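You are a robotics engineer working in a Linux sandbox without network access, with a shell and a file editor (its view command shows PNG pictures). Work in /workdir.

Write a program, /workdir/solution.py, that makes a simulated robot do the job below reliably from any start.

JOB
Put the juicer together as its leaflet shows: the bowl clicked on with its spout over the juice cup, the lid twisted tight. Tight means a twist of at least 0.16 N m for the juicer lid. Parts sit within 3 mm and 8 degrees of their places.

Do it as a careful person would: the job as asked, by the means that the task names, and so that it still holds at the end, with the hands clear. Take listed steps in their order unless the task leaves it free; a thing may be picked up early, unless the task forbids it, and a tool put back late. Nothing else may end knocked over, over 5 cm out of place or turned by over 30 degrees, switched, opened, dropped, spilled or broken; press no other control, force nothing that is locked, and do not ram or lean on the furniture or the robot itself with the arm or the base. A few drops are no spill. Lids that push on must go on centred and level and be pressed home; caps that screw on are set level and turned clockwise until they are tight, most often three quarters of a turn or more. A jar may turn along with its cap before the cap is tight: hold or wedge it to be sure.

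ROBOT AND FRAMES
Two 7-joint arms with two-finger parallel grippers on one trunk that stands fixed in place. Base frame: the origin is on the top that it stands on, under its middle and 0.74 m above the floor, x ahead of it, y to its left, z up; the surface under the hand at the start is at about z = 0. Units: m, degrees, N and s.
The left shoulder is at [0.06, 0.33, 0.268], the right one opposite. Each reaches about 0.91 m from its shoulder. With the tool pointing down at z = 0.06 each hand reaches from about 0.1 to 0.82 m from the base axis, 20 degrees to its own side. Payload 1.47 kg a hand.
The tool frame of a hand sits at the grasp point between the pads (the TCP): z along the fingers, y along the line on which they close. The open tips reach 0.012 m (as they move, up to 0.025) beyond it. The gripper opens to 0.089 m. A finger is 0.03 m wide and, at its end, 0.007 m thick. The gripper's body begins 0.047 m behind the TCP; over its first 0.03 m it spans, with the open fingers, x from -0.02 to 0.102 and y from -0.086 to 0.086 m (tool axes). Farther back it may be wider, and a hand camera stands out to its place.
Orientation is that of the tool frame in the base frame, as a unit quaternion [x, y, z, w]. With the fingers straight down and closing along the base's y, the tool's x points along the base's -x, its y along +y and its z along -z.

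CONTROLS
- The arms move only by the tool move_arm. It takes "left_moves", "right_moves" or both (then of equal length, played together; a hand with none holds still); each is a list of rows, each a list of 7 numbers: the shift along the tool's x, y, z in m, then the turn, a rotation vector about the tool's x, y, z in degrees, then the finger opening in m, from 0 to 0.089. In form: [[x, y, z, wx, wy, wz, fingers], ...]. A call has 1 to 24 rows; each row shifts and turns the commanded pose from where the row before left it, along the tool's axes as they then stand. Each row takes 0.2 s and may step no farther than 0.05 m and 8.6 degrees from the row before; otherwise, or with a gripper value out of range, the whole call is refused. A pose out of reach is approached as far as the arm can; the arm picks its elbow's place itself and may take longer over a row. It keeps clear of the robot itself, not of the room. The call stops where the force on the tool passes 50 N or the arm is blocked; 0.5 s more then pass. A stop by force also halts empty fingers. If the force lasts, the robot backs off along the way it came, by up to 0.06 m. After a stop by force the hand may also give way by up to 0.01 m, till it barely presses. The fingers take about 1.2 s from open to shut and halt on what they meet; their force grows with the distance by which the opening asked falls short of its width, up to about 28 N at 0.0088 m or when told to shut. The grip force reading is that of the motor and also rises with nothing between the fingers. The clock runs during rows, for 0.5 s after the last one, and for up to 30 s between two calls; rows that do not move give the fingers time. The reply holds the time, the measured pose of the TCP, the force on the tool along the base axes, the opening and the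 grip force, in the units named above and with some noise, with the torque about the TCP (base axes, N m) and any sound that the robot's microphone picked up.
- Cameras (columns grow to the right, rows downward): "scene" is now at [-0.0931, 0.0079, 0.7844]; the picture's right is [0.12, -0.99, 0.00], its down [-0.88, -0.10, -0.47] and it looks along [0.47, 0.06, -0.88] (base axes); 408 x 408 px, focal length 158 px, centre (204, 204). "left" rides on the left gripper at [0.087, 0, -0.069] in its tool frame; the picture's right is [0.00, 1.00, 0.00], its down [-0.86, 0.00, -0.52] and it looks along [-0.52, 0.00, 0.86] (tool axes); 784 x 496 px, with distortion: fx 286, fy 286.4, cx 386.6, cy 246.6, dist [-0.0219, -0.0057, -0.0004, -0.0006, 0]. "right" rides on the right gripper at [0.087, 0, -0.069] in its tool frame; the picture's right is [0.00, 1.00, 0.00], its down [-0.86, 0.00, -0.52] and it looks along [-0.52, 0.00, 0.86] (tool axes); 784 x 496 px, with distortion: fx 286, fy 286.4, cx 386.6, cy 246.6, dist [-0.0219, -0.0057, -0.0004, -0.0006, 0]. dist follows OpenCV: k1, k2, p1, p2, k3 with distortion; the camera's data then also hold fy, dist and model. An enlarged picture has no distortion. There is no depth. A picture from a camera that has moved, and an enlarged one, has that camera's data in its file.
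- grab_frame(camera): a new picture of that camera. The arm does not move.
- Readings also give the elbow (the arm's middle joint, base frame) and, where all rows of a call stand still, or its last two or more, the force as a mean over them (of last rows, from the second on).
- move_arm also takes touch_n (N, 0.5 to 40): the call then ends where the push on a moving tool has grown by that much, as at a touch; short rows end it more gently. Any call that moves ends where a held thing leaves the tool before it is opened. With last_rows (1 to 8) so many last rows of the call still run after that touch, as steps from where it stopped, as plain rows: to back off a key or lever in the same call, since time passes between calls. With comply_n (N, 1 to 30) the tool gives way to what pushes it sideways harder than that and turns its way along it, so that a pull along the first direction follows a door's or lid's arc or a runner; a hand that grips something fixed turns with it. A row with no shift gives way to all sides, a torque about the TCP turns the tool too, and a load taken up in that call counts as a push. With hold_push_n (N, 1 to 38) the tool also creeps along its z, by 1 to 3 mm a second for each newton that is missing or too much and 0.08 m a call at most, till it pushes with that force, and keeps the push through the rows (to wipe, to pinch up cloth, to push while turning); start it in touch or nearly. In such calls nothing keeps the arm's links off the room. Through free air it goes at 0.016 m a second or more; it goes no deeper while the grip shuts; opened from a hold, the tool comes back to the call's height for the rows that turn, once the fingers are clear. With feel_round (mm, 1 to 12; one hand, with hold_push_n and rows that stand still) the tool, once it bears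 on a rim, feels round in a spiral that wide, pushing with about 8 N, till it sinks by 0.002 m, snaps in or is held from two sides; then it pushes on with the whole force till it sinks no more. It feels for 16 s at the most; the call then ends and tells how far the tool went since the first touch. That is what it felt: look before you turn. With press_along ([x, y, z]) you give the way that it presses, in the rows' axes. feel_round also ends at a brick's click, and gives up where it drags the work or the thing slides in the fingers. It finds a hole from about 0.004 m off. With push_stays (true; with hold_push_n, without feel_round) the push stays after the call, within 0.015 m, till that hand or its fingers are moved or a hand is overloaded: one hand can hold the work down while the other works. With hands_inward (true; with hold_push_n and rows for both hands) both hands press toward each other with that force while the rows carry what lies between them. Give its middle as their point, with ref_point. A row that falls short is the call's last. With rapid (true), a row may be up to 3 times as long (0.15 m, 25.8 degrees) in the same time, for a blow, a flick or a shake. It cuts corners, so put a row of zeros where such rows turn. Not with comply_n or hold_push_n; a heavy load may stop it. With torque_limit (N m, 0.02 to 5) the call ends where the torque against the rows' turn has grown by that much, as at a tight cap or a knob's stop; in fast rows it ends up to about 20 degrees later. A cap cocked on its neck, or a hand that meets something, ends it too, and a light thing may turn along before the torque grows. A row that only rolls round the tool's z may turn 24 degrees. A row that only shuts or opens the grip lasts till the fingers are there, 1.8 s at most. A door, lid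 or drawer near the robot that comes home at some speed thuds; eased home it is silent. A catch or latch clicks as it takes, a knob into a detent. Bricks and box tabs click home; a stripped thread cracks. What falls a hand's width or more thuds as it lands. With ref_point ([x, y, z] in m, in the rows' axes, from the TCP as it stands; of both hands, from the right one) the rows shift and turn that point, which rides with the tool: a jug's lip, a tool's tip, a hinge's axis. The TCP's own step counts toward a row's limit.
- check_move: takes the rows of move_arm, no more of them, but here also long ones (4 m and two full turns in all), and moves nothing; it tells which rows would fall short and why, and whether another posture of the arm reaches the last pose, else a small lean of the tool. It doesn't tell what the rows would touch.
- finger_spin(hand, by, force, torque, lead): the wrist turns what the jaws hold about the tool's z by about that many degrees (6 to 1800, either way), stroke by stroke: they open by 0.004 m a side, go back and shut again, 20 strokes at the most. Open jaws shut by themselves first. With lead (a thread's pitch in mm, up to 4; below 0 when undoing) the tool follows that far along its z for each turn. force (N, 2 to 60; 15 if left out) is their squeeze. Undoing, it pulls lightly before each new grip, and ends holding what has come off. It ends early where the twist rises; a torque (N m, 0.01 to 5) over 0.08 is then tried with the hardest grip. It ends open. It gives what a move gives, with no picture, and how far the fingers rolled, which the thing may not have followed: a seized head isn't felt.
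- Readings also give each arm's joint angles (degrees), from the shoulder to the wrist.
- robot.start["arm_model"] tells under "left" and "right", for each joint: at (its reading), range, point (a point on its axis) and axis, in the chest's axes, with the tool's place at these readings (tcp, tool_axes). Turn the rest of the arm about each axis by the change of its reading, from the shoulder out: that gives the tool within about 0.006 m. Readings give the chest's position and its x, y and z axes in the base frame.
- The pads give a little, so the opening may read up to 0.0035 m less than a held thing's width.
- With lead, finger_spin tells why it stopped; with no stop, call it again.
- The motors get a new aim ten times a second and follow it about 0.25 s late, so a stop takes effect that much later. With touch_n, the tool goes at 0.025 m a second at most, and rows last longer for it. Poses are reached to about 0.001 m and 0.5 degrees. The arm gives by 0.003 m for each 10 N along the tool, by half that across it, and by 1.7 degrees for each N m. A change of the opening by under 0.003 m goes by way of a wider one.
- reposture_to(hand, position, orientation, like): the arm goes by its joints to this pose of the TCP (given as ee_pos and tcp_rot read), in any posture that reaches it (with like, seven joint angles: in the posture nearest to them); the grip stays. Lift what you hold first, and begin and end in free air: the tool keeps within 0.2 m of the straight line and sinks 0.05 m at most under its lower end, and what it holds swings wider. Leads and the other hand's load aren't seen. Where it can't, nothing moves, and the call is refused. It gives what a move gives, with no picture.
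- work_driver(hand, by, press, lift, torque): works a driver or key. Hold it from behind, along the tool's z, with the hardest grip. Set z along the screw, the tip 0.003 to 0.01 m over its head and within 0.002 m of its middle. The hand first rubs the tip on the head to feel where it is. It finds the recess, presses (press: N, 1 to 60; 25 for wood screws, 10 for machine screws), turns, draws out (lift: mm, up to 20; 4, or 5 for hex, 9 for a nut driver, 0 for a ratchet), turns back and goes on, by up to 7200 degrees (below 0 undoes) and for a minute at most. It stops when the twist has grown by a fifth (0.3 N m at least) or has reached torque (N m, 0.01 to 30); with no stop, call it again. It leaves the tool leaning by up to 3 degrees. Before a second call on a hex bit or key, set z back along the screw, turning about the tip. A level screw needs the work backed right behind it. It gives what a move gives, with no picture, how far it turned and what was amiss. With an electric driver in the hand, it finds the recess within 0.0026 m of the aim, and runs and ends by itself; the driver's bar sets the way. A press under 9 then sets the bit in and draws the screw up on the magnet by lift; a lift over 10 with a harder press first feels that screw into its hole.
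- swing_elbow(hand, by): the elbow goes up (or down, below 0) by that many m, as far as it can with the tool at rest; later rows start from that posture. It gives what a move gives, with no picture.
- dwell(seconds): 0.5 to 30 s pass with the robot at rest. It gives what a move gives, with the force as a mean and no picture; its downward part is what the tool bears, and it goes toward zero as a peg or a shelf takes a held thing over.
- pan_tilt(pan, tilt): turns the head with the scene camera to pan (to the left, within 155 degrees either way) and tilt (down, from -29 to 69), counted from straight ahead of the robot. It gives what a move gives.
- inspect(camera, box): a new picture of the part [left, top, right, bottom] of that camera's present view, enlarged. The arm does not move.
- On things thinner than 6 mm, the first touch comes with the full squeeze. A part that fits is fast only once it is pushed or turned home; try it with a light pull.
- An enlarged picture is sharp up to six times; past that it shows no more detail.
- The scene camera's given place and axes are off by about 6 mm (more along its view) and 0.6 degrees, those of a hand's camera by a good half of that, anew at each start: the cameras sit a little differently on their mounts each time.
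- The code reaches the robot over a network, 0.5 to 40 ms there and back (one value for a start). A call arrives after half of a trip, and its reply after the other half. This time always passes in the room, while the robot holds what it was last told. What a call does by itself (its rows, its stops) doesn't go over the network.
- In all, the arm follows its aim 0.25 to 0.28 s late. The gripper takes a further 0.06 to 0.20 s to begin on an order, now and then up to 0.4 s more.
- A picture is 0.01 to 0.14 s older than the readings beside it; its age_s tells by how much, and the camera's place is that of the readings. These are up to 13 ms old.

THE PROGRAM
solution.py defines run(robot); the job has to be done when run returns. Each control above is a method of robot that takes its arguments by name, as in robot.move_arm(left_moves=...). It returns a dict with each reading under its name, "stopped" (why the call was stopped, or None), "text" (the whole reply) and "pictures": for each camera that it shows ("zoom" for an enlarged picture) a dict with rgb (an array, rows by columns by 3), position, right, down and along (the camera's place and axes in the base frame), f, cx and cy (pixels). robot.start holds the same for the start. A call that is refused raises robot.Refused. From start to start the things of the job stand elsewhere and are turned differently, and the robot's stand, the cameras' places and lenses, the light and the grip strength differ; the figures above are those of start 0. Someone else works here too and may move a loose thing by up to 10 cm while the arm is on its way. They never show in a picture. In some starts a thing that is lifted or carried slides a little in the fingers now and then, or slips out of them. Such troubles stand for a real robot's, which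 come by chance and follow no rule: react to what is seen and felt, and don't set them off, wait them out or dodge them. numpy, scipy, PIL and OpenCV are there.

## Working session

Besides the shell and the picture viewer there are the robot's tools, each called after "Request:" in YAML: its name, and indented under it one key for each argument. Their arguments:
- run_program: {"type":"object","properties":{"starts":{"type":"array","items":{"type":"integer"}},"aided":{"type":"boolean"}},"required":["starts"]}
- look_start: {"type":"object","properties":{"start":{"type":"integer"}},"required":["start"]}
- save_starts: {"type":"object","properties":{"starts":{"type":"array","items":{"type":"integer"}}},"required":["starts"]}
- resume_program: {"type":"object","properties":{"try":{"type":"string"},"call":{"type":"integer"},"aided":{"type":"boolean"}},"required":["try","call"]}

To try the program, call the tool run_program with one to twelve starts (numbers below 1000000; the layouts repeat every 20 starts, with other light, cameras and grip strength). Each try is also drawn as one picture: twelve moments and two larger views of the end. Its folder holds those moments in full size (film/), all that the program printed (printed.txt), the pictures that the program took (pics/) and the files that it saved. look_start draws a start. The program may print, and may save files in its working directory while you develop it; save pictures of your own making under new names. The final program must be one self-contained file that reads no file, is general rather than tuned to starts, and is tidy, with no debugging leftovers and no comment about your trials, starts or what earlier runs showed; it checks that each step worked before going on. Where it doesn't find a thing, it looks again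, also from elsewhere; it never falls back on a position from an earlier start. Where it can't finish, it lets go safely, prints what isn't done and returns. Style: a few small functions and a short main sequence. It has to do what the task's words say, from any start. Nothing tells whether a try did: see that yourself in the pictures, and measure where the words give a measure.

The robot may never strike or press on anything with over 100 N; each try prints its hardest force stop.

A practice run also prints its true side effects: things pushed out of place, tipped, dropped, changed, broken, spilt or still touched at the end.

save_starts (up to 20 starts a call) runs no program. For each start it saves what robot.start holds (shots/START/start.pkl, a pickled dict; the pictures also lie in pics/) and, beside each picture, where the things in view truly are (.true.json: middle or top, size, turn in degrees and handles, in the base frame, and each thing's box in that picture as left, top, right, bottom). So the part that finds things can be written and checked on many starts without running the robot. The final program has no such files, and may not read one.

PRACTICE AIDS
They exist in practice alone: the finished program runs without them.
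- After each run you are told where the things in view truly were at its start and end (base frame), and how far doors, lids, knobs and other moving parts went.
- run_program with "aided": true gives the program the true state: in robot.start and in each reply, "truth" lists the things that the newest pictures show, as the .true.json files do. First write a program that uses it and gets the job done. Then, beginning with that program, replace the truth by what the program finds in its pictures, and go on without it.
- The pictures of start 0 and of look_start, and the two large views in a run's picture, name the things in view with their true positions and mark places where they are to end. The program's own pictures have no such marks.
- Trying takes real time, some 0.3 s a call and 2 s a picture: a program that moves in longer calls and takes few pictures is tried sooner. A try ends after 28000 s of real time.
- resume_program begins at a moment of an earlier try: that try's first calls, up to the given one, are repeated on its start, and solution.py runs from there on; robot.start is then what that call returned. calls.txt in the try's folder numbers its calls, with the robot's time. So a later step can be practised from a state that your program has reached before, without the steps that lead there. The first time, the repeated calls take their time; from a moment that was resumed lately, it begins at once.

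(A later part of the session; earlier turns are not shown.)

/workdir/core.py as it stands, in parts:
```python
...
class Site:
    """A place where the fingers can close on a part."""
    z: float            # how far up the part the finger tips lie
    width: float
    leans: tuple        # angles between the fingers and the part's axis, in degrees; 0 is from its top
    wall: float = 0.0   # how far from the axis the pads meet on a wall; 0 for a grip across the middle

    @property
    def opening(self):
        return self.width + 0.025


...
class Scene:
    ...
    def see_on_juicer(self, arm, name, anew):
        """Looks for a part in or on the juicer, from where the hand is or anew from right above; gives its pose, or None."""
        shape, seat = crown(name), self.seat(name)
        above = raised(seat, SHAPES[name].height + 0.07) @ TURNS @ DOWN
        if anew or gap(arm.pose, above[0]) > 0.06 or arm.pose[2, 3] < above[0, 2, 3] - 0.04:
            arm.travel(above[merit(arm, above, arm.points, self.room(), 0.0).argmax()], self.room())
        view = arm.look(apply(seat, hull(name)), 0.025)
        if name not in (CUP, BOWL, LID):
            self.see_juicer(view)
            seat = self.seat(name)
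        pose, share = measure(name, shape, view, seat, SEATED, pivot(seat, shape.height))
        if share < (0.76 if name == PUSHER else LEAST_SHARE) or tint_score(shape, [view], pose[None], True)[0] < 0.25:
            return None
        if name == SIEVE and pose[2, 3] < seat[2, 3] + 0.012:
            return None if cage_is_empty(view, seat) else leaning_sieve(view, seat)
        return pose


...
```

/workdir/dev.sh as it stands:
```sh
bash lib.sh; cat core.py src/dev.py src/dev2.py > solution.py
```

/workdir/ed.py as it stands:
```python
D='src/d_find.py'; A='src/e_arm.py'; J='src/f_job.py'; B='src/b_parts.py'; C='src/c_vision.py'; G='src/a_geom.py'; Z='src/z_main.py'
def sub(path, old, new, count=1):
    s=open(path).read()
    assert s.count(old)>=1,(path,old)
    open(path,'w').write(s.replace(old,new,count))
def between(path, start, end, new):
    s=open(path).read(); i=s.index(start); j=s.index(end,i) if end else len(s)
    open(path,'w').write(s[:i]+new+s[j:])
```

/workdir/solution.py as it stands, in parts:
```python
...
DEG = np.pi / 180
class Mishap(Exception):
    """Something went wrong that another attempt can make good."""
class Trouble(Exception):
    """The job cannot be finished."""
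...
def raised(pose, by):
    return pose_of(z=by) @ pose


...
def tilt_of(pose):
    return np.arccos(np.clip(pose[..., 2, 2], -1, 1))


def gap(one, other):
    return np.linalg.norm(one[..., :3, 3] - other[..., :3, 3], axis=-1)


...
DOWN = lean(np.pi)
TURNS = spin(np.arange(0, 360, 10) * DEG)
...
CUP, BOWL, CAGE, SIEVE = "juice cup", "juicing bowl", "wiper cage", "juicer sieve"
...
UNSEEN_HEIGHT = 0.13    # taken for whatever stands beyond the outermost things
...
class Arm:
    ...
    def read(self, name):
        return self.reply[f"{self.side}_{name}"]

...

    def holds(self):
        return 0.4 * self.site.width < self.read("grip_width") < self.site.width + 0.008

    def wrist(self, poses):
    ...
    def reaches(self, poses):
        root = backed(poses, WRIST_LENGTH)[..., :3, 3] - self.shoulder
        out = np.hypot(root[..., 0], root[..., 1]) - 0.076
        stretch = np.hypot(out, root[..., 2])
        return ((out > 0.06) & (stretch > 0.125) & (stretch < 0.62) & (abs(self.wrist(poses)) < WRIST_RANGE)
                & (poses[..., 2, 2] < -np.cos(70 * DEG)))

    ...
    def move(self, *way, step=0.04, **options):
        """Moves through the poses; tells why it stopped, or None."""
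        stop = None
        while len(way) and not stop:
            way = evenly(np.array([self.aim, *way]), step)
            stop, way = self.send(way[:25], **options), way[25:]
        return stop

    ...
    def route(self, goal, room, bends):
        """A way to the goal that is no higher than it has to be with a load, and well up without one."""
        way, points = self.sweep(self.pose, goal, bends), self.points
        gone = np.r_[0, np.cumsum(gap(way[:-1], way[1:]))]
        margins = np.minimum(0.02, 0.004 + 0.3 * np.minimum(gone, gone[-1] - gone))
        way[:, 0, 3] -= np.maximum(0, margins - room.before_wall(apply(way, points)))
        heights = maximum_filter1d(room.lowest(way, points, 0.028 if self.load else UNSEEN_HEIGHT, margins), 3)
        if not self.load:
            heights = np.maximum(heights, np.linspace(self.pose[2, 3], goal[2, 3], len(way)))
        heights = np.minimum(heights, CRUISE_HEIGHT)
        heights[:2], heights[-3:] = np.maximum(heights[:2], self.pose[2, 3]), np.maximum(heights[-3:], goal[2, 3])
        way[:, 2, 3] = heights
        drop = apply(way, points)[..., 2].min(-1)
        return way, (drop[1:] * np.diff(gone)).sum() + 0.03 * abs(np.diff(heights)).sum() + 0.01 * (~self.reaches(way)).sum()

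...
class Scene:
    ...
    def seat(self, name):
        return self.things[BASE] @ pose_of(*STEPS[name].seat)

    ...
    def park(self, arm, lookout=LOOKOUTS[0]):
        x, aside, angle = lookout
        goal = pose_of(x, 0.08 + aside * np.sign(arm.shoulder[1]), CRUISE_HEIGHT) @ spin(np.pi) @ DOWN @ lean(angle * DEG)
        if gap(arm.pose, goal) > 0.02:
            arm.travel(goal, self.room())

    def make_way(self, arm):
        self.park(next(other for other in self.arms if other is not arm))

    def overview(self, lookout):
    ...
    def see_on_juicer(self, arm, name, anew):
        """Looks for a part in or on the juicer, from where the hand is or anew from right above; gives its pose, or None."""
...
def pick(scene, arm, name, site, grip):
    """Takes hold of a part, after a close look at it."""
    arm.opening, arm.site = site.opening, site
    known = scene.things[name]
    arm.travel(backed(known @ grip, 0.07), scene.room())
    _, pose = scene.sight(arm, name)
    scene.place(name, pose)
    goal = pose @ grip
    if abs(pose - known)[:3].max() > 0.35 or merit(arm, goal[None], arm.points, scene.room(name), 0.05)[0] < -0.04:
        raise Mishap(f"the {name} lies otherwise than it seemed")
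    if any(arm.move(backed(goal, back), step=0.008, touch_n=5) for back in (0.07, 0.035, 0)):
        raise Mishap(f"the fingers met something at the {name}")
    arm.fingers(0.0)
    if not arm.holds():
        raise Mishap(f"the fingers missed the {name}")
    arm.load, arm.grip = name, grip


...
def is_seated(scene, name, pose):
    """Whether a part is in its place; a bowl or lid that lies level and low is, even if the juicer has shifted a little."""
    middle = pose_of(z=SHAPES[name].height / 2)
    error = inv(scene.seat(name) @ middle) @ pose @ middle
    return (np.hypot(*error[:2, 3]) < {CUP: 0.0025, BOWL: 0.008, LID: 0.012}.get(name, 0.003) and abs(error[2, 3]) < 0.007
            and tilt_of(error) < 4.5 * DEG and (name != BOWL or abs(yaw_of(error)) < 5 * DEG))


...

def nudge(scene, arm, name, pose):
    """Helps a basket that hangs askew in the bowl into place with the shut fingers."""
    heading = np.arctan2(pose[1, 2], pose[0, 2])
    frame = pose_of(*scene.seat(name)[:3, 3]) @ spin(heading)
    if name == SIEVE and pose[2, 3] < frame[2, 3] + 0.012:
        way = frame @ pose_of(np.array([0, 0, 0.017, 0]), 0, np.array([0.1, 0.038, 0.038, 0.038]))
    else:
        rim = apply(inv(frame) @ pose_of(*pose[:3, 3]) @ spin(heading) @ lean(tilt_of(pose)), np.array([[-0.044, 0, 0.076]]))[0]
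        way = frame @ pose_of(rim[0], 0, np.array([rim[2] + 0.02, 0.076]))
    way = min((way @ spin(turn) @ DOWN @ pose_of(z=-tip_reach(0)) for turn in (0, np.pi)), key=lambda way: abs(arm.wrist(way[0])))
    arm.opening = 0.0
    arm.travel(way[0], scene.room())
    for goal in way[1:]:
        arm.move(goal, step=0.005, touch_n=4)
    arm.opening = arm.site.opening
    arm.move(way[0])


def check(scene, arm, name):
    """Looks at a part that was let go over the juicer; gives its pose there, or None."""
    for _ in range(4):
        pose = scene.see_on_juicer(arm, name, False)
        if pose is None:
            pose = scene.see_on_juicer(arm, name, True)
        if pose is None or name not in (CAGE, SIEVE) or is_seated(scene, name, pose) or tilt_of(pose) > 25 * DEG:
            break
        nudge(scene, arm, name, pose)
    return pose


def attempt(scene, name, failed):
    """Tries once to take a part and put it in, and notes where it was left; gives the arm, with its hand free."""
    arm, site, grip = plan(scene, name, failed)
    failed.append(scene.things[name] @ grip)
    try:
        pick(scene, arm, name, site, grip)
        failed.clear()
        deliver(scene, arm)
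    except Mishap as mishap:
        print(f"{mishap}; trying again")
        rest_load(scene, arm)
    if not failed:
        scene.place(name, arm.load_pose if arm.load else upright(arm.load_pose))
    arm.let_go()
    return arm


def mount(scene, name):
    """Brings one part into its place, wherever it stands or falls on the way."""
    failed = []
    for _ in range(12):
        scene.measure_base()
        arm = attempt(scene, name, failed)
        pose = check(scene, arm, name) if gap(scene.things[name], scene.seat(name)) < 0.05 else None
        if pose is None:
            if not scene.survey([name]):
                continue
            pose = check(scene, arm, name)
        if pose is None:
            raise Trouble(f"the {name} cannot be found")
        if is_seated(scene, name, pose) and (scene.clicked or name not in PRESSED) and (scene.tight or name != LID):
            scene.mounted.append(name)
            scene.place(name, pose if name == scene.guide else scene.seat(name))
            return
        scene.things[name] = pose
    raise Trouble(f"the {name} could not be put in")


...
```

```bash
cd /workdir; cp -r src src_v5; cat > e1.py <<'EOF'
from ed import *
sub(A, "0.028 if self.load else UNSEEN_HEIGHT", "0.05 if self.load else UNSEEN_HEIGHT")
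sub(A, '''    def holds(self):
        return 0.4 * self.site.width < self.read("grip_width") < self.site.width + 0.008
''', '''    def holds(self, slack=0.008):
        return 0.4 * self.site.width < self.read("grip_width") < self.site.width + slack
''')
sub(J, '''    if not arm.holds():
        raise Mishap(f"the fingers missed the {name}")
''', '''    if not arm.holds(0.004 if pose[2, 3] > 0.09 else 0.008):     # in the juicer, they may catch a neighbour's wall too
        raise Mishap(f"the fingers did not close on the {name}")
''')
sub(J, '''    def make_way(self, arm):
        self.park(next(other for other in self.arms if other is not arm))
''', '''    def other(self, arm):
        return next(other for other in self.arms if other is not arm)

    def make_way(self, arm):
        self.park(self.other(arm))
''')
sub(J, '''    if name == SIEVE and pose[2, 3] < frame[2, 3] + 0.012:
        way = frame''', '''    if is_sunk(scene, name, pose):
        way = frame''')
sub(J, '''    arm.opening = arm.site.opening
    arm.move(way[0])
''', '''    arm.opening = 0.03
    arm.move(way[0])
''')
sub(J, '''def nudge(scene, arm, name, pose):''', '''def is_sunk(scene, name, pose):
    """Whether this is the sieve, so deep in the cage that the fingers cannot take it alone."""
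    return name == SIEVE and abs(pose[2, 3] - scene.seat(name)[2, 3]) < 0.012 and gap(pose, scene.seat(name)) < 0.03


def nudge(scene, arm, name, pose):''')
between(J, 'def check(scene, arm, name):', 'def attempt(', '''def check(scene, arm, name):
    """Looks at a part that was let go over the juicer, and nudges a basket home with either hand; gives its pose, or None."""
    for nudges_left in reversed(range(9)):
        pose = scene.see_on_juicer(arm, name, False)
        if pose is None:
            pose = scene.see_on_juicer(arm, name, True)
        if pose is None or name not in (CAGE, SIEVE) or is_seated(scene, name, pose) or tilt_of(pose) > 25 * DEG or not nudges_left:
            return pose
        if nudges_left % 3 == 0 and scene.other(arm).reaches(raised(scene.seat(name), 0.15) @ TURNS @ DOWN).any():
            arm = scene.other(arm)
            scene.make_way(arm)
        with suppress(Mishap):
            nudge(scene, arm, name, pose)


''')
sub(J, '''        scene.things[name] = pose
    raise Trouble(f"the {name} could not be put in")''', '''        if is_sunk(scene, name, pose):
            break
        scene.things[name] = pose
    raise Trouble(f"the {name} could not be put in")''')
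EOF
python e1.py; bash dev.sh; python -c "import ast;ast.parse(open('solution.py').read())"; cat src/c_vision.py
```

```text
# ---------------------------------------------------------------- pictures

class View:
    """An enlarged picture with its camera, corrected for how the camera sits on its mount."""

    def __init__(self, picture, mount=np.zeros(6)):
        self.f = picture["f"]
        self.centre = np.array([picture["cx"], picture["cy"]]) - 0.5
        self.image = cv2.GaussianBlur(np.sqrt(picture["rgb"].astype("f4") / 255), (0, 0), 1.0)
        self.open = np.ones(self.image.shape[:2], "u1")
        axes = np.array([picture[name] for name in ("right", "down", "along")]).T
        self.nominal = pose_of(*picture["position"], Rotation.from_matrix(axes).as_rotvec())
        self.set_mount(mount)

    def set_mount(self, mount):
        self.camera = self.nominal @ pose_of(*mount[:3], mount[3:])
        self.eye = self.camera[:3, 3]

    def project(self, points):
        seen = (points - self.eye) @ self.camera[:3, :3]
        return self.centre + self.f * seen[..., :2] / np.maximum(seen[..., 2:], 0.01)

    def scale(self, points):
        """The length that one pixel covers at these points."""
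        return (points - self.eye) @ self.camera[:3, 2] / self.f

    def cover(self, points, margin=0.0):
        """Marks what lies within the outline of these points as hidden."""
        border = cv2.convexHull(np.clip(self.project(points), -1e4, 1e4).astype("i4"))
        cv2.fillConvexPoly(self.open, border, 0)
        cv2.polylines(self.open, [border], True, 0, 1 + int(2 * margin / max(1e-4, self.scale(points).mean())))

    def cells(self, pixels):
        """The rows and columns of the pixels, and whether they are in sight."""
        columns, rows = np.moveaxis(np.clip(pixels + 0.5, 0, np.array(self.open.shape[::-1]) - 1).astype(int), -1, 0)
        inside = (columns > 2) & (rows > 2) & (columns < self.open.shape[1] - 3) & (rows < self.open.shape[0] - 3)
        return rows, columns, inside & (self.open[rows, columns] > 0)

    @cached_property
    def tints(self):
        """For each colour of the things, how much each pixel and its neighbours look like it."""
        image = self.image ** 2 + 0.02
        warm, yellow = np.log(image[..., 0] / image[..., 1]), np.log(image[..., 1] / image[..., 2])
        dark = np.log(np.percentile(image.mean(-1), 90) / image.mean(-1))
        tints = {"green": ramp(warm, 0.05, -0.03) * ramp(yellow, 0.0, 0.08),
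                 "yellow": ramp(yellow, 0.15, 0.3) * ramp(warm - 0.22 * yellow, 0.12, 0.06) * ramp(warm, -0.05, 0.02),
                 "orange": ramp(warm, 0.3, 0.45) * ramp(yellow, 0.4, 0.7),
                 "brown": ramp(warm, 0.3, 0.45) * ramp(dark, 0.4, 0.9),
                 "dark": ramp(dark, 0.5, 1.1),
                 "white": ramp(dark, 0.7, 0.3) * ramp(yellow, 0.35, 0.2)}
        return {name: cv2.blur(cv2.dilate(tint, np.ones((3, 3))), (3, 3)) for name, tint in tints.items()}

    @cached_property
    def edge_distances(self):
        """For each of 8 directions, the distance in pixels to the nearest edge that runs that way."""
        dx, dy = (cv2.Sobel(self.image, -1, *order, scale=1000 / 8).astype("i2") for order in ((1, 0), (0, 1)))
        edges = cv2.Canny(dx, dy, 7, 14, L2gradient=True) > 0
        dx, dy = dx.astype("f4"), dy.astype("f4")
        runs = np.arctan2(-2 * (dx * dy).sum(-1), (dy * dy - dx * dx).sum(-1))
        return np.array([cv2.distanceTransform((~edges | (np.cos(runs - k * np.pi / 4) < 0.8)).astype("u1"), cv2.DIST_L2, 3)
                         for k in range(8)])

    def sample(self, pixels):
        return cv2.remap(self.image, pixels.astype("f4"), None, cv2.INTER_LINEAR, borderMode=cv2.BORDER_REPLICATE)


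def ring_points(count, radius, z, y=0.0, x=0.0):
    """Points along a level circle, each followed by its tangent."""
    angles = np.linspace(0, 2 * np.pi, max(3, int(count)), endpoint=False)
    c, s = np.cos(angles), np.sin(angles)
    return np.c_[x + radius * c, y + radius * s, z + 0 * c, -s, c, 0 * c]


def line_points(count, start, end):
    """Points along straight edges, each followed by its tangent."""
    count = max(1, int(count))
    along = (end - start)[..., None, :]
    points = start[..., None, :] + along * (np.arange(count)[:, None] + 0.5) / count
    return np.concatenate([points, 0 * points + unit(along)], -1)


def rod_edges(eyes, start, end, start_radius, end_radius):
    """The two edges that a round wall shows to each eye."""
    axis = unit(end - start)
    along = (eyes - start) @ axis[:, None]
    toward = eyes - start - along * axis
    radius = start_radius + (end_radius - start_radius) * along / np.linalg.norm(end - start)
    cosine = np.clip(radius / np.linalg.norm(toward, axis=-1, keepdims=True), -1, 1)
    for side in (1, -1):
        out = cosine * unit(toward) + side * np.sqrt(1 - cosine ** 2) * np.cross(axis, unit(toward))
        yield start + start_radius * out, end + end_radius * out


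def hidden(points, eyes, tubes):
    """Which points a part's own tubes hide from each eye; all in the part's frame."""
    (x, y, z), (dx, dy, dz) = np.moveaxis(points, -1, 0), np.moveaxis(eyes[..., None, :] - points + 1e-9, -1, 0)
    a, b, c = dx * dx + dy * dy, x * dx + y * dy, x * x + y * y
    behind = np.zeros(dx.shape, bool)
    for outer, inner, bottom, top in tubes:
        ends = np.clip([(bottom - z) / dz, (top - z) / dz], 0, 1)
        t = np.array([np.clip(-b / a, ends.min(0), ends.max(0)), *ends])
        squares = (a * t + 2 * b) * t + c
        behind |= (squares[0] < (outer - 0.0003) ** 2) & (squares.max(0) > (inner + 0.0003) ** 2) & (abs(t[1] - t[2]) > 1e-3)
    return behind


def outline(shape, eyes, spacing, count=0):
    """For each eye, a shape's edge points with their tangents, and which of them can be seen."""
    edges = [ring_points(count or max(0.024, 2 * np.pi * ring[0]) / spacing + 3, *ring) for ring in shape.rings]
    for start, end in np.reshape(shape.lines, (-1, 2, 3)):
        edges.append(line_points(np.linalg.norm(end - start) / spacing, start, end))
    for start, end, *radii in shape.rods:
        start, end = np.array([start, end])
        edges += [line_points(np.linalg.norm(end - start) / spacing, *edge) for edge in rod_edges(eyes, start, end, *radii)]
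    edges = np.concatenate([np.broadcast_to(some, eyes.shape[:-1] + some.shape[-2:]) for some in edges], -2)
    return edges, ~hidden(edges[..., :3], eyes, shape.tubes)


def match(view, shape, pose, reach):
    """Pairs the shape's edge points with edges of the picture within reach of them."""
    edges, seen = outline(shape, apply(inv(pose), view.eye[None])[0], 0.003)
    points = apply(pose, edges[:, :3])
    pixels = view.project(points)
    keep = seen & view.cells(pixels)[2]
    if keep.sum() < 10:
        return np.zeros((0, 9))
    edges, points, pixels = edges[keep], points[keep], pixels[keep]
    normals = (view.project(points + 1e-4 * edges[:, 3:] @ pose[:3, :3].T) - pixels)[:, ::-1] * [1, -1]
    normals /= np.linalg.norm(normals, axis=1, keepdims=True)
    scale = view.scale(points)
    width = max(2.0, reach / np.median(scale))
    offsets = span(np.ceil(width) + 1, 0.5)
    profiles = view.sample(pixels[:, None] + offsets[:, None] * normals[:, None])
    slopes = np.linalg.norm(profiles[:, 2:] - profiles[:, :-2], axis=-1)
    before, here, after, offsets = slopes[:, :-2], slopes[:, 1:-1], slopes[:, 2:], offsets[2:-2]
    peaks = here * (here >= after) * (here > before) * np.exp(-(offsets / width) ** 2)
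    best = np.arange(len(peaks)), peaks.argmax(1)
    shift = offsets[best[1]] + 0.25 * (before - after)[best] / np.minimum((before - 2 * here + after)[best], -1e-9)
    shift = np.where(peaks[best] > 0.004, shift, 1e3)
    return np.c_[edges[:, :3], pixels + shift[:, None] * normals, normals * scale[:, None], here[best], scale]


def pivot(pose, height):
    """A level frame at a point this far up a part's axis."""
    return pose_of(*(pose[..., :3, 3] + height * pose[..., :3, 2]).T)


def nudged(pose, change, frame):
    """The pose shifted by change[:3] and turned by change[3:6] in this frame."""
    return frame @ pose_of(*change.T[:3], change[..., 3:6]) @ inv(frame) @ pose


def misfits(view, pose, pairs):
    return ((view.project(apply(pose, pairs[:, :3])) - pairs[:, 3:5]) * pairs[:, 5:7]).sum(1)


def in_place(shape, view, pose):
    """Which of the shape's edge points have an edge of the picture right by them."""
    return abs(misfits(view, pose, match(view, shape, pose, 0.0008))) < 0.0005


def descend(residuals, x, spread, scale):
    """A few robust Gauss-Newton steps; spread is how far from zero each unknown is expected to be."""
    for _ in range(4):
        now = residuals(x)
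        slopes = np.transpose([(residuals(x + step) - now) / 1e-6 for step in 1e-6 * np.eye(len(x))])
        weighted = slopes.T / (1 + (now / scale) ** 2) / 0.001 ** 2
        x = x - np.linalg.solve(weighted @ slopes + np.diag(spread ** -2.0), weighted @ now + x / spread ** 2)
    return x


def fit(shape, view, pose, spread, frame=None):
    """Refines a pose by the edges in a view; also gives the share of the edges that were found in place."""
    change, frame = np.zeros(6), pivot(pose, shape.height) if frame is None else frame
    for reach in (0.0015, 0.0015, 0.001, 0.0008):
        pairs = match(view, shape, nudged(pose, change, frame), reach)
        change = descend(lambda x: misfits(view, nudged(pose, x, frame), pairs), change, np.array(spread), 0.3 * reach)
    pose = nudged(pose, change, frame)
    return pose, (abs(misfits(view, pose, pairs)) < 0.0005).sum() / (len(pairs) + 10)


def contrast(view, poses, dark, light):
    """For each pose, how much darker the edge points of one shape show than those of the other."""
    eyes, levels, in_sight = apply(inv(poses), view.eye[None])[:, 0], [], True
    for shape in (dark, light):
        edges, seen = outline(shape, eyes, 0.002, 48)
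        pixels = view.project(apply(poses, edges[..., :3]))
        levels.append(view.sample(pixels).mean(-1) + 0.05)
        in_sight = in_sight & seen & view.cells(pixels)[2]
    return (np.clip(np.log(levels[1] / levels[0]), -0.3, 0.3) * in_sight).sum(1) / (in_sight.sum(1) + 10)
```

```bash
cd /workdir; cat src/d_find.py
```

```text
# ---------------------------------------------------------------- finding things

TABLE = (0.29, 0.08), (0.35, 0.66)      # middle and half size of the area that is searched
SURE_SCORE, FAIR_SCORE, LEAST_SCORE, LEAST_SHARE = 0.5, 0.43, 0.35, 0.5
COARSE, FINE = (0.006, 0.002), (0.004, 0.0012)          # first and last tolerance of a search
FLAT, TUMBLED = (1, 1, 0.15, 0, 0, 1), (1,) * 6
STANDING = (0.007, 0.007, 0.002, 1e-4, 1e-4, 0.1)       # how far a thing may be off: three shifts, three turns
ASKEW = (0.007, 0.007, 0.003, 0.05, 0.05, 0.1)
GRIPPED = (0.004, 1e-4, 0.005, 0.001, 0.15, 0.001)
PINCHED = (0.004, 0.0007, 0.005, 0.025, 0.15, 0.05)
GUIDING = (0.004, 0.004, 0.001, 0.003, 0.003, 0.02)
SEATED = (0.002, 0.002, 0.003, 0.08, 0.08, 0.05)


def tint_score(shape, views, poses, occlude):
    """For each pose, the share of the shape's marks that show their colour, less where it shows all round too."""
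    points = np.vstack([ring_points(3 + 100 * ring[0], *ring)[:, :3] for _, *ring in shape.marks])
    middles = apply(poses, np.array([[0, 0, shape.height / 2]]))
    halo = ring_points(10, np.hypot(shape.height / 2, abs(points[:, :2]).max()) + 0.012, 0)[:, :3]
    shown, count = 0.0, 0.3 * len(points)
    for view in views:
        tint = view.tints[shape.marks[0][0]]
        rows, columns, seen = view.cells(view.project(middles + halo @ view.camera[:3, :3].T))
        around = (tint[rows, columns] * seen).mean(1, keepdims=True)
        rows, columns, seen = view.cells(view.project(apply(poses, points)))
        if occlude:
            seen &= ~hidden(points, apply(inv(poses), view.eye[None])[:, 0], shape.tubes)
        shown, count = shown + (tint[rows, columns] * (1 - around) * seen).sum(1), count + seen.sum(1)
    return 1.2 * shown / count


def edge_score(shape, view, poses, tolerance):
    """For each pose, the share of the shape's edges that lie near such an edge of the picture, clutter aside."""
    edges, seen = outline(shape, apply(inv(poses), view.eye[None])[:, 0], shape.height / 5)
    points = apply(poses, edges[..., :3])
    pixels = view.project(points)
    ahead = view.project(apply(poses, edges[..., :3] + 1e-4 * edges[..., 3:])) - pixels
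    runs = np.round(np.arctan2(ahead[..., 1], ahead[..., 0]) * 8 / np.pi).astype(int)
    rows, columns, inside = view.cells(pixels)
    along, across = (1 / (1 + (view.edge_distances[(runs + k) % 8, rows, columns] * view.scale(points) / tolerance) ** 2)
                     for k in (0, 4))
    seen, count = seen & inside, seen.sum(1)
    return np.maximum(0, ((along - 0.6 * across) * seen).sum(1)) / (0.55 * seen.sum(1) + 0.45 * count + 1)


def score(shape, views, poses, tolerance=0.002):
    """How well each pose explains the views: about 0.6 where a thing shows clearly."""
    edges = np.linalg.norm([edge_score(shape, view, poses, tolerance) for view in views], 3, axis=0)
    return edges * (0.1 + tint_score(shape, views, poses, True))


def jittered(shape, poses, sizes, frame=None):
    """The poses shifted and turned at random by about these six sizes, some also spun about their axis."""
    spins = RANDOM.uniform(-np.pi, np.pi, len(poses)) * RANDOM.choice([0, 0.03, 1], len(poses)) * bool(shape.rings)
    frame = pivot(poses, shape.height / 2) if frame is None else frame
    return nudged(poses, RANDOM.normal(size=(len(poses), 6)) * sizes, frame) @ spin(spins)


def leading(poses, values, count, cell):
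    """The poses of highest value, no two of them in the same cell."""
    poses = poses[np.argsort(-values)]
    _, firsts = np.unique(np.round(poses[:, :3, 3] / cell) @ [1e8, 1e4, 1], return_index=True)
    return poses[np.sort(firsts)[:count]]


def search(shape, views, poses, free, tolerances=COARSE, frame=None):
    """The best pose near the given ones, and its score; free weighs the shifts and turns that are tried."""
    if len(poses) > 5000:
        poses = leading(poses, tint_score(shape, views, poses, False), 3000, 0.008)
    for tolerance, keep in zip(np.geomspace(*tolerances, 8), (150, 90, 50, 30, 20, 12, 8, 5)):
        best = leading(poses, score(shape, views, poses, tolerance), keep, 0.5 * tolerance)
        sizes = 0.5 * tolerance * np.multiply(free, [1, 1, 1, *[2 / shape.height] * 3])
        poses = np.concatenate([best, jittered(shape, np.repeat(best, 3 + 200 // keep, 0), sizes, frame)])
    scores = score(shape, views, poses, tolerances[1])
    return poses[scores.argmax()], scores.max()


def aligned(pose, like):
    """A pose, spun about its axis to be nearest to another."""
    return pose @ spin(-yaw_of(inv(like) @ pose))


def measure(name, shape, view, expected, spread, frame=None, restarts=0):
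    """A part's pose in a close view, and the share of its edges in place; spread tells how it may have moved."""
    free, starts = np.minimum(1, np.divide(spread, [0.002] * 3 + [0.05] * 3)), [expected]
    for wide, tolerance in ((0.5, 0.0015), (2, 0.004)):
        seeds = jittered(shape, np.tile(expected, (1000, 1, 1)), np.multiply(spread, wide), frame)
        found, _ = search(shape, [view], seeds, free, (tolerance, 0.0008), frame)
        starts.append(found if name == BASE else aligned(found, expected))
    fits = [fit(shape, view, start, spread, frame) for start in starts]
    pose, share = max(fits, key=lambda found: found[1] + 0.02 * (found is fits[0]))
    near = np.minimum(spread, [0.001] * 3 + [0.012] * 3)
    for turn in range(restarts):        # edges that lie side by side are easily taken for each other
        if share < 0.85:
            start = nudged((pose, expected)[turn % 2], RANDOM.normal(size=6) * near, pivot(pose, shape.height))
            pose, share = max((pose, share), fit(shape, view, start, spread, frame), key=lambda found: found[1])
    return headed(view, pose, 25 * DEG) if name == BOWL else pose, share


def headed(view, pose, reach):
    """The bowl's pose, spun by up to this angle to where its dark spout and handle stand out best."""
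    poses = pose @ spin(span(reach, 0.25 * DEG))
    within, beside = (Shape(0, [], [], [], [(*ends, radius + more, radius + more) for *ends, radius in FITTINGS])
                      for more in (-0.0015, 0.0015))
    return poses[contrast(view, poses, within, beside).argmax()]


def right_way_round(shape, view, pose):
    """The pose, or the one with the ends swapped where that has clearly more edges in place."""
    swapped, _ = fit(shape, view, pose @ pose_of(z=shape.height) @ DOWN, ASKEW)
    votes = [np.where(in_place(shape, view, one), 1, -2.5).sum() for one in (pose, swapped)]
    return swapped if votes[1] > votes[0] + 5 else pose


def cage_is_empty(view, seat):
    """Whether the orange inside of the cage's rim shows, which the sieve would hide."""
    points = ring_points(60, 0.0445, 0.069)[:, :3]
    rows, columns, seen = view.cells(view.project(apply(seat, points)))
    seen &= ~hidden(points, apply(inv(seat), view.eye[None])[0], SHAPES[CAGE].tubes)
    return (view.tints["orange"][rows, columns] * seen).sum() > 0.72 * seen.sum()


def leaning_sieve(view, seat):
    """The sieve's pose in the cage, where its mesh stands out best from its dark bands; its foot may be off centre."""
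    sieve = SHAPES[SIEVE]
    bands = replace(sieve, rods=(), rings=[(0.0415, 0.078), (0.04, 0.0715), (0.026, 0.007)])
    mesh = replace(sieve, rods=(), rings=[(0.0385, 0.078), (0.0395, 0.0665), (0.027, 0.012)])
    poses, top = np.tile(seat, (3000, 1, 1)), pivot(seat, sieve.height)
    for shift, tilt in ((0.001, 0.13), (0.0007, 0.02), (0.0004, 0.01)):
        poses = nudged(poses, RANDOM.normal(size=(len(poses), 6)) * [shift, shift, 0, tilt, tilt, 0], top)
        poses = raised(poses, seat[2, 3] - apply(poses, hull(SIEVE))[..., 2].min(-1))
        poses = np.repeat(poses[np.argsort(-contrast(view, poses, bands, mesh))[:30]], 20, 0)
    return poses[0]


def resting(name, tilt):
    """The poses, spun about its axis, of a part that rests on the table over the origin with this tilt."""
    poses = lean(tilt) @ pose_of(z=-SHAPES[name].height / 2) @ TURNS
    return raised(poses, -apply(poses, hull(name))[..., 2].min(-1))


def strewn(stances, middle, reach, count):
    """Random poses in these stances within reach (x, y) of the middle, with any heading."""
    x, y, heading = RANDOM.uniform(-1, 1, (3, count))
    return pose_of(middle[0] + reach[0] * x, middle[1] + reach[1] * y) @ spin(np.pi * heading) @ np.resize(stances, (count, 4, 4))


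def search_around(name, views, pose, tolerances):
    """The best pose and score of a thing that is about there, in about that stance."""
    shape = SHAPES[name]
    return search(shape, views, jittered(shape, np.tile(pose, (300, 1, 1)), 0.004 * np.array(FLAT)), FLAT, tolerances)


def search_table(name, views, area, tolerances):
    """For each stance of a part, the likeliest first: its best pose in an area, and the score less a toll for being unlikely."""
    steepest = 100 * DEG if name in (CUP, BOWL, CAGE) else np.pi
    count = int(np.clip(4e5 * np.prod(area[1]), 2000, 50000))
    for tilts, toll in (([0.0], 0.0), ([SHAPES[name].lying], 0.02), ([steepest], 0.04), (np.linspace(0, steepest, 40), 0.1)):
        poses = strewn(raised(np.array([resting(name, tilt) for tilt in tilts]), 0.002), *area, count)
        pose, value = search(SHAPES[name], views, poses, TUMBLED if len(tilts) > 1 else FLAT, tolerances)
        yield pose, value - toll


def find_leaflet(views):
    """The leaflet's pose and score: roughly by all views, then by those from the hands, which are truer."""
    shape, free = SHAPES[LEAFLET], np.array([1, 1, 0, 0, 0, 0.5])
    x, y, heading = RANDOM.uniform(-1, 1, (3, 4000))
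    pose, _ = search(shape, views, pose_of(0.52 + 0.15 * x, 0.1 + 0.25 * y) @ spin(0.15 * heading), free)
    return search(shape, views[1:], jittered(shape, np.tile(pose, (500, 1, 1)), 0.008 * free), free)


def reconcile(views, poses):
    """The camera's mount and the base's pose that suit all views, in each of which the base was found."""
    shape = SHAPES[BASE]
    start = upright(poses[score(shape, views, np.array(poses), 0.004).argmax()])
    headings = yaw_of(start) + span(3 * DEG, 0.2 * DEG)
    heading = max(headings, key=lambda heading: sum(in_place(shape, view, facing(pose, heading)).sum() for view, pose in zip(views, poses)))
    start, *poses = [facing(pose, heading) for pose in (start, *poses)]
    spread = np.array([0.02, 0.02, 1e-6, 1e-6, 1e-6, 0.1] + [0.004] * 3 + [0.4 * DEG] * 3)
    x = np.zeros(12)
    for scale in (0.004, 0.0005, 0.0003, 0.0003):
        pairs = [match(view, shape, pose, 0.001) for view, pose in zip(views, poses)]

        def residuals(x):
            for view in views:
                view.set_mount(x[6:])
            return np.concatenate([misfits(view, nudged(start, x, pivot(start, 0)), some) for view, some in zip(views, pairs)])

        x = descend(residuals, x, spread, scale)
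        poses = [nudged(start, x, pivot(start, 0))] * len(views)
    return x[6:], poses[0], np.mean(abs(residuals(x)) < 0.0005)


def calibrate(views, poses):
    """Like reconcile, but finds the base anew in each view as the mount gets better known."""
    results = []
    for _ in range(3):
        results.append(reconcile(views, poses))
        mount, pose, share = max(results, key=lambda result: result[2])
        for view in views:
            view.set_mount(mount)
        poses = [measure(BASE, SHAPES[BASE], view, pose, STANDING)[0] for view in views]
    return mount, pose, share
```

```bash
cd /workdir; cat > e2.py <<'EOF'
from ed import *
between(J, 'def is_sunk(', 'def nudge(', '')
sub(J, 'if is_sunk(scene, name, pose):\n        way', 'if scene.is_sunk(name, pose):\n        way')
sub(J, 'if is_sunk(scene, name, pose):\n            break', 'if scene.is_sunk(name, pose):\n            break')
sub(J, '''        if name == SIEVE and pose[2, 3] < seat[2, 3] + 0.012:
''', '''        if self.is_sunk(name, pose):
''')
sub(J, '''    @property
    def guide(self):''', '''    def is_sunk(self, name, pose):
        """Whether a part on the juicer is the sieve, so deep in the cage that the fingers cannot take it alone."""
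        return name == SIEVE and pose[2, 3] < self.seat(name)[2, 3] + 0.012

    @property
    def guide(self):''')
EOF
python e2.py; bash dev.sh; python -c "import ast;ast.parse(open('solution.py').read())"; grep -n "is_sunk" core.py
```

```text
960:    def is_sunk(self, name, pose):
1166:        if self.is_sunk(name, pose):
1411:    if scene.is_sunk(name, pose):
1474:        if scene.is_sunk(name, pose):
```

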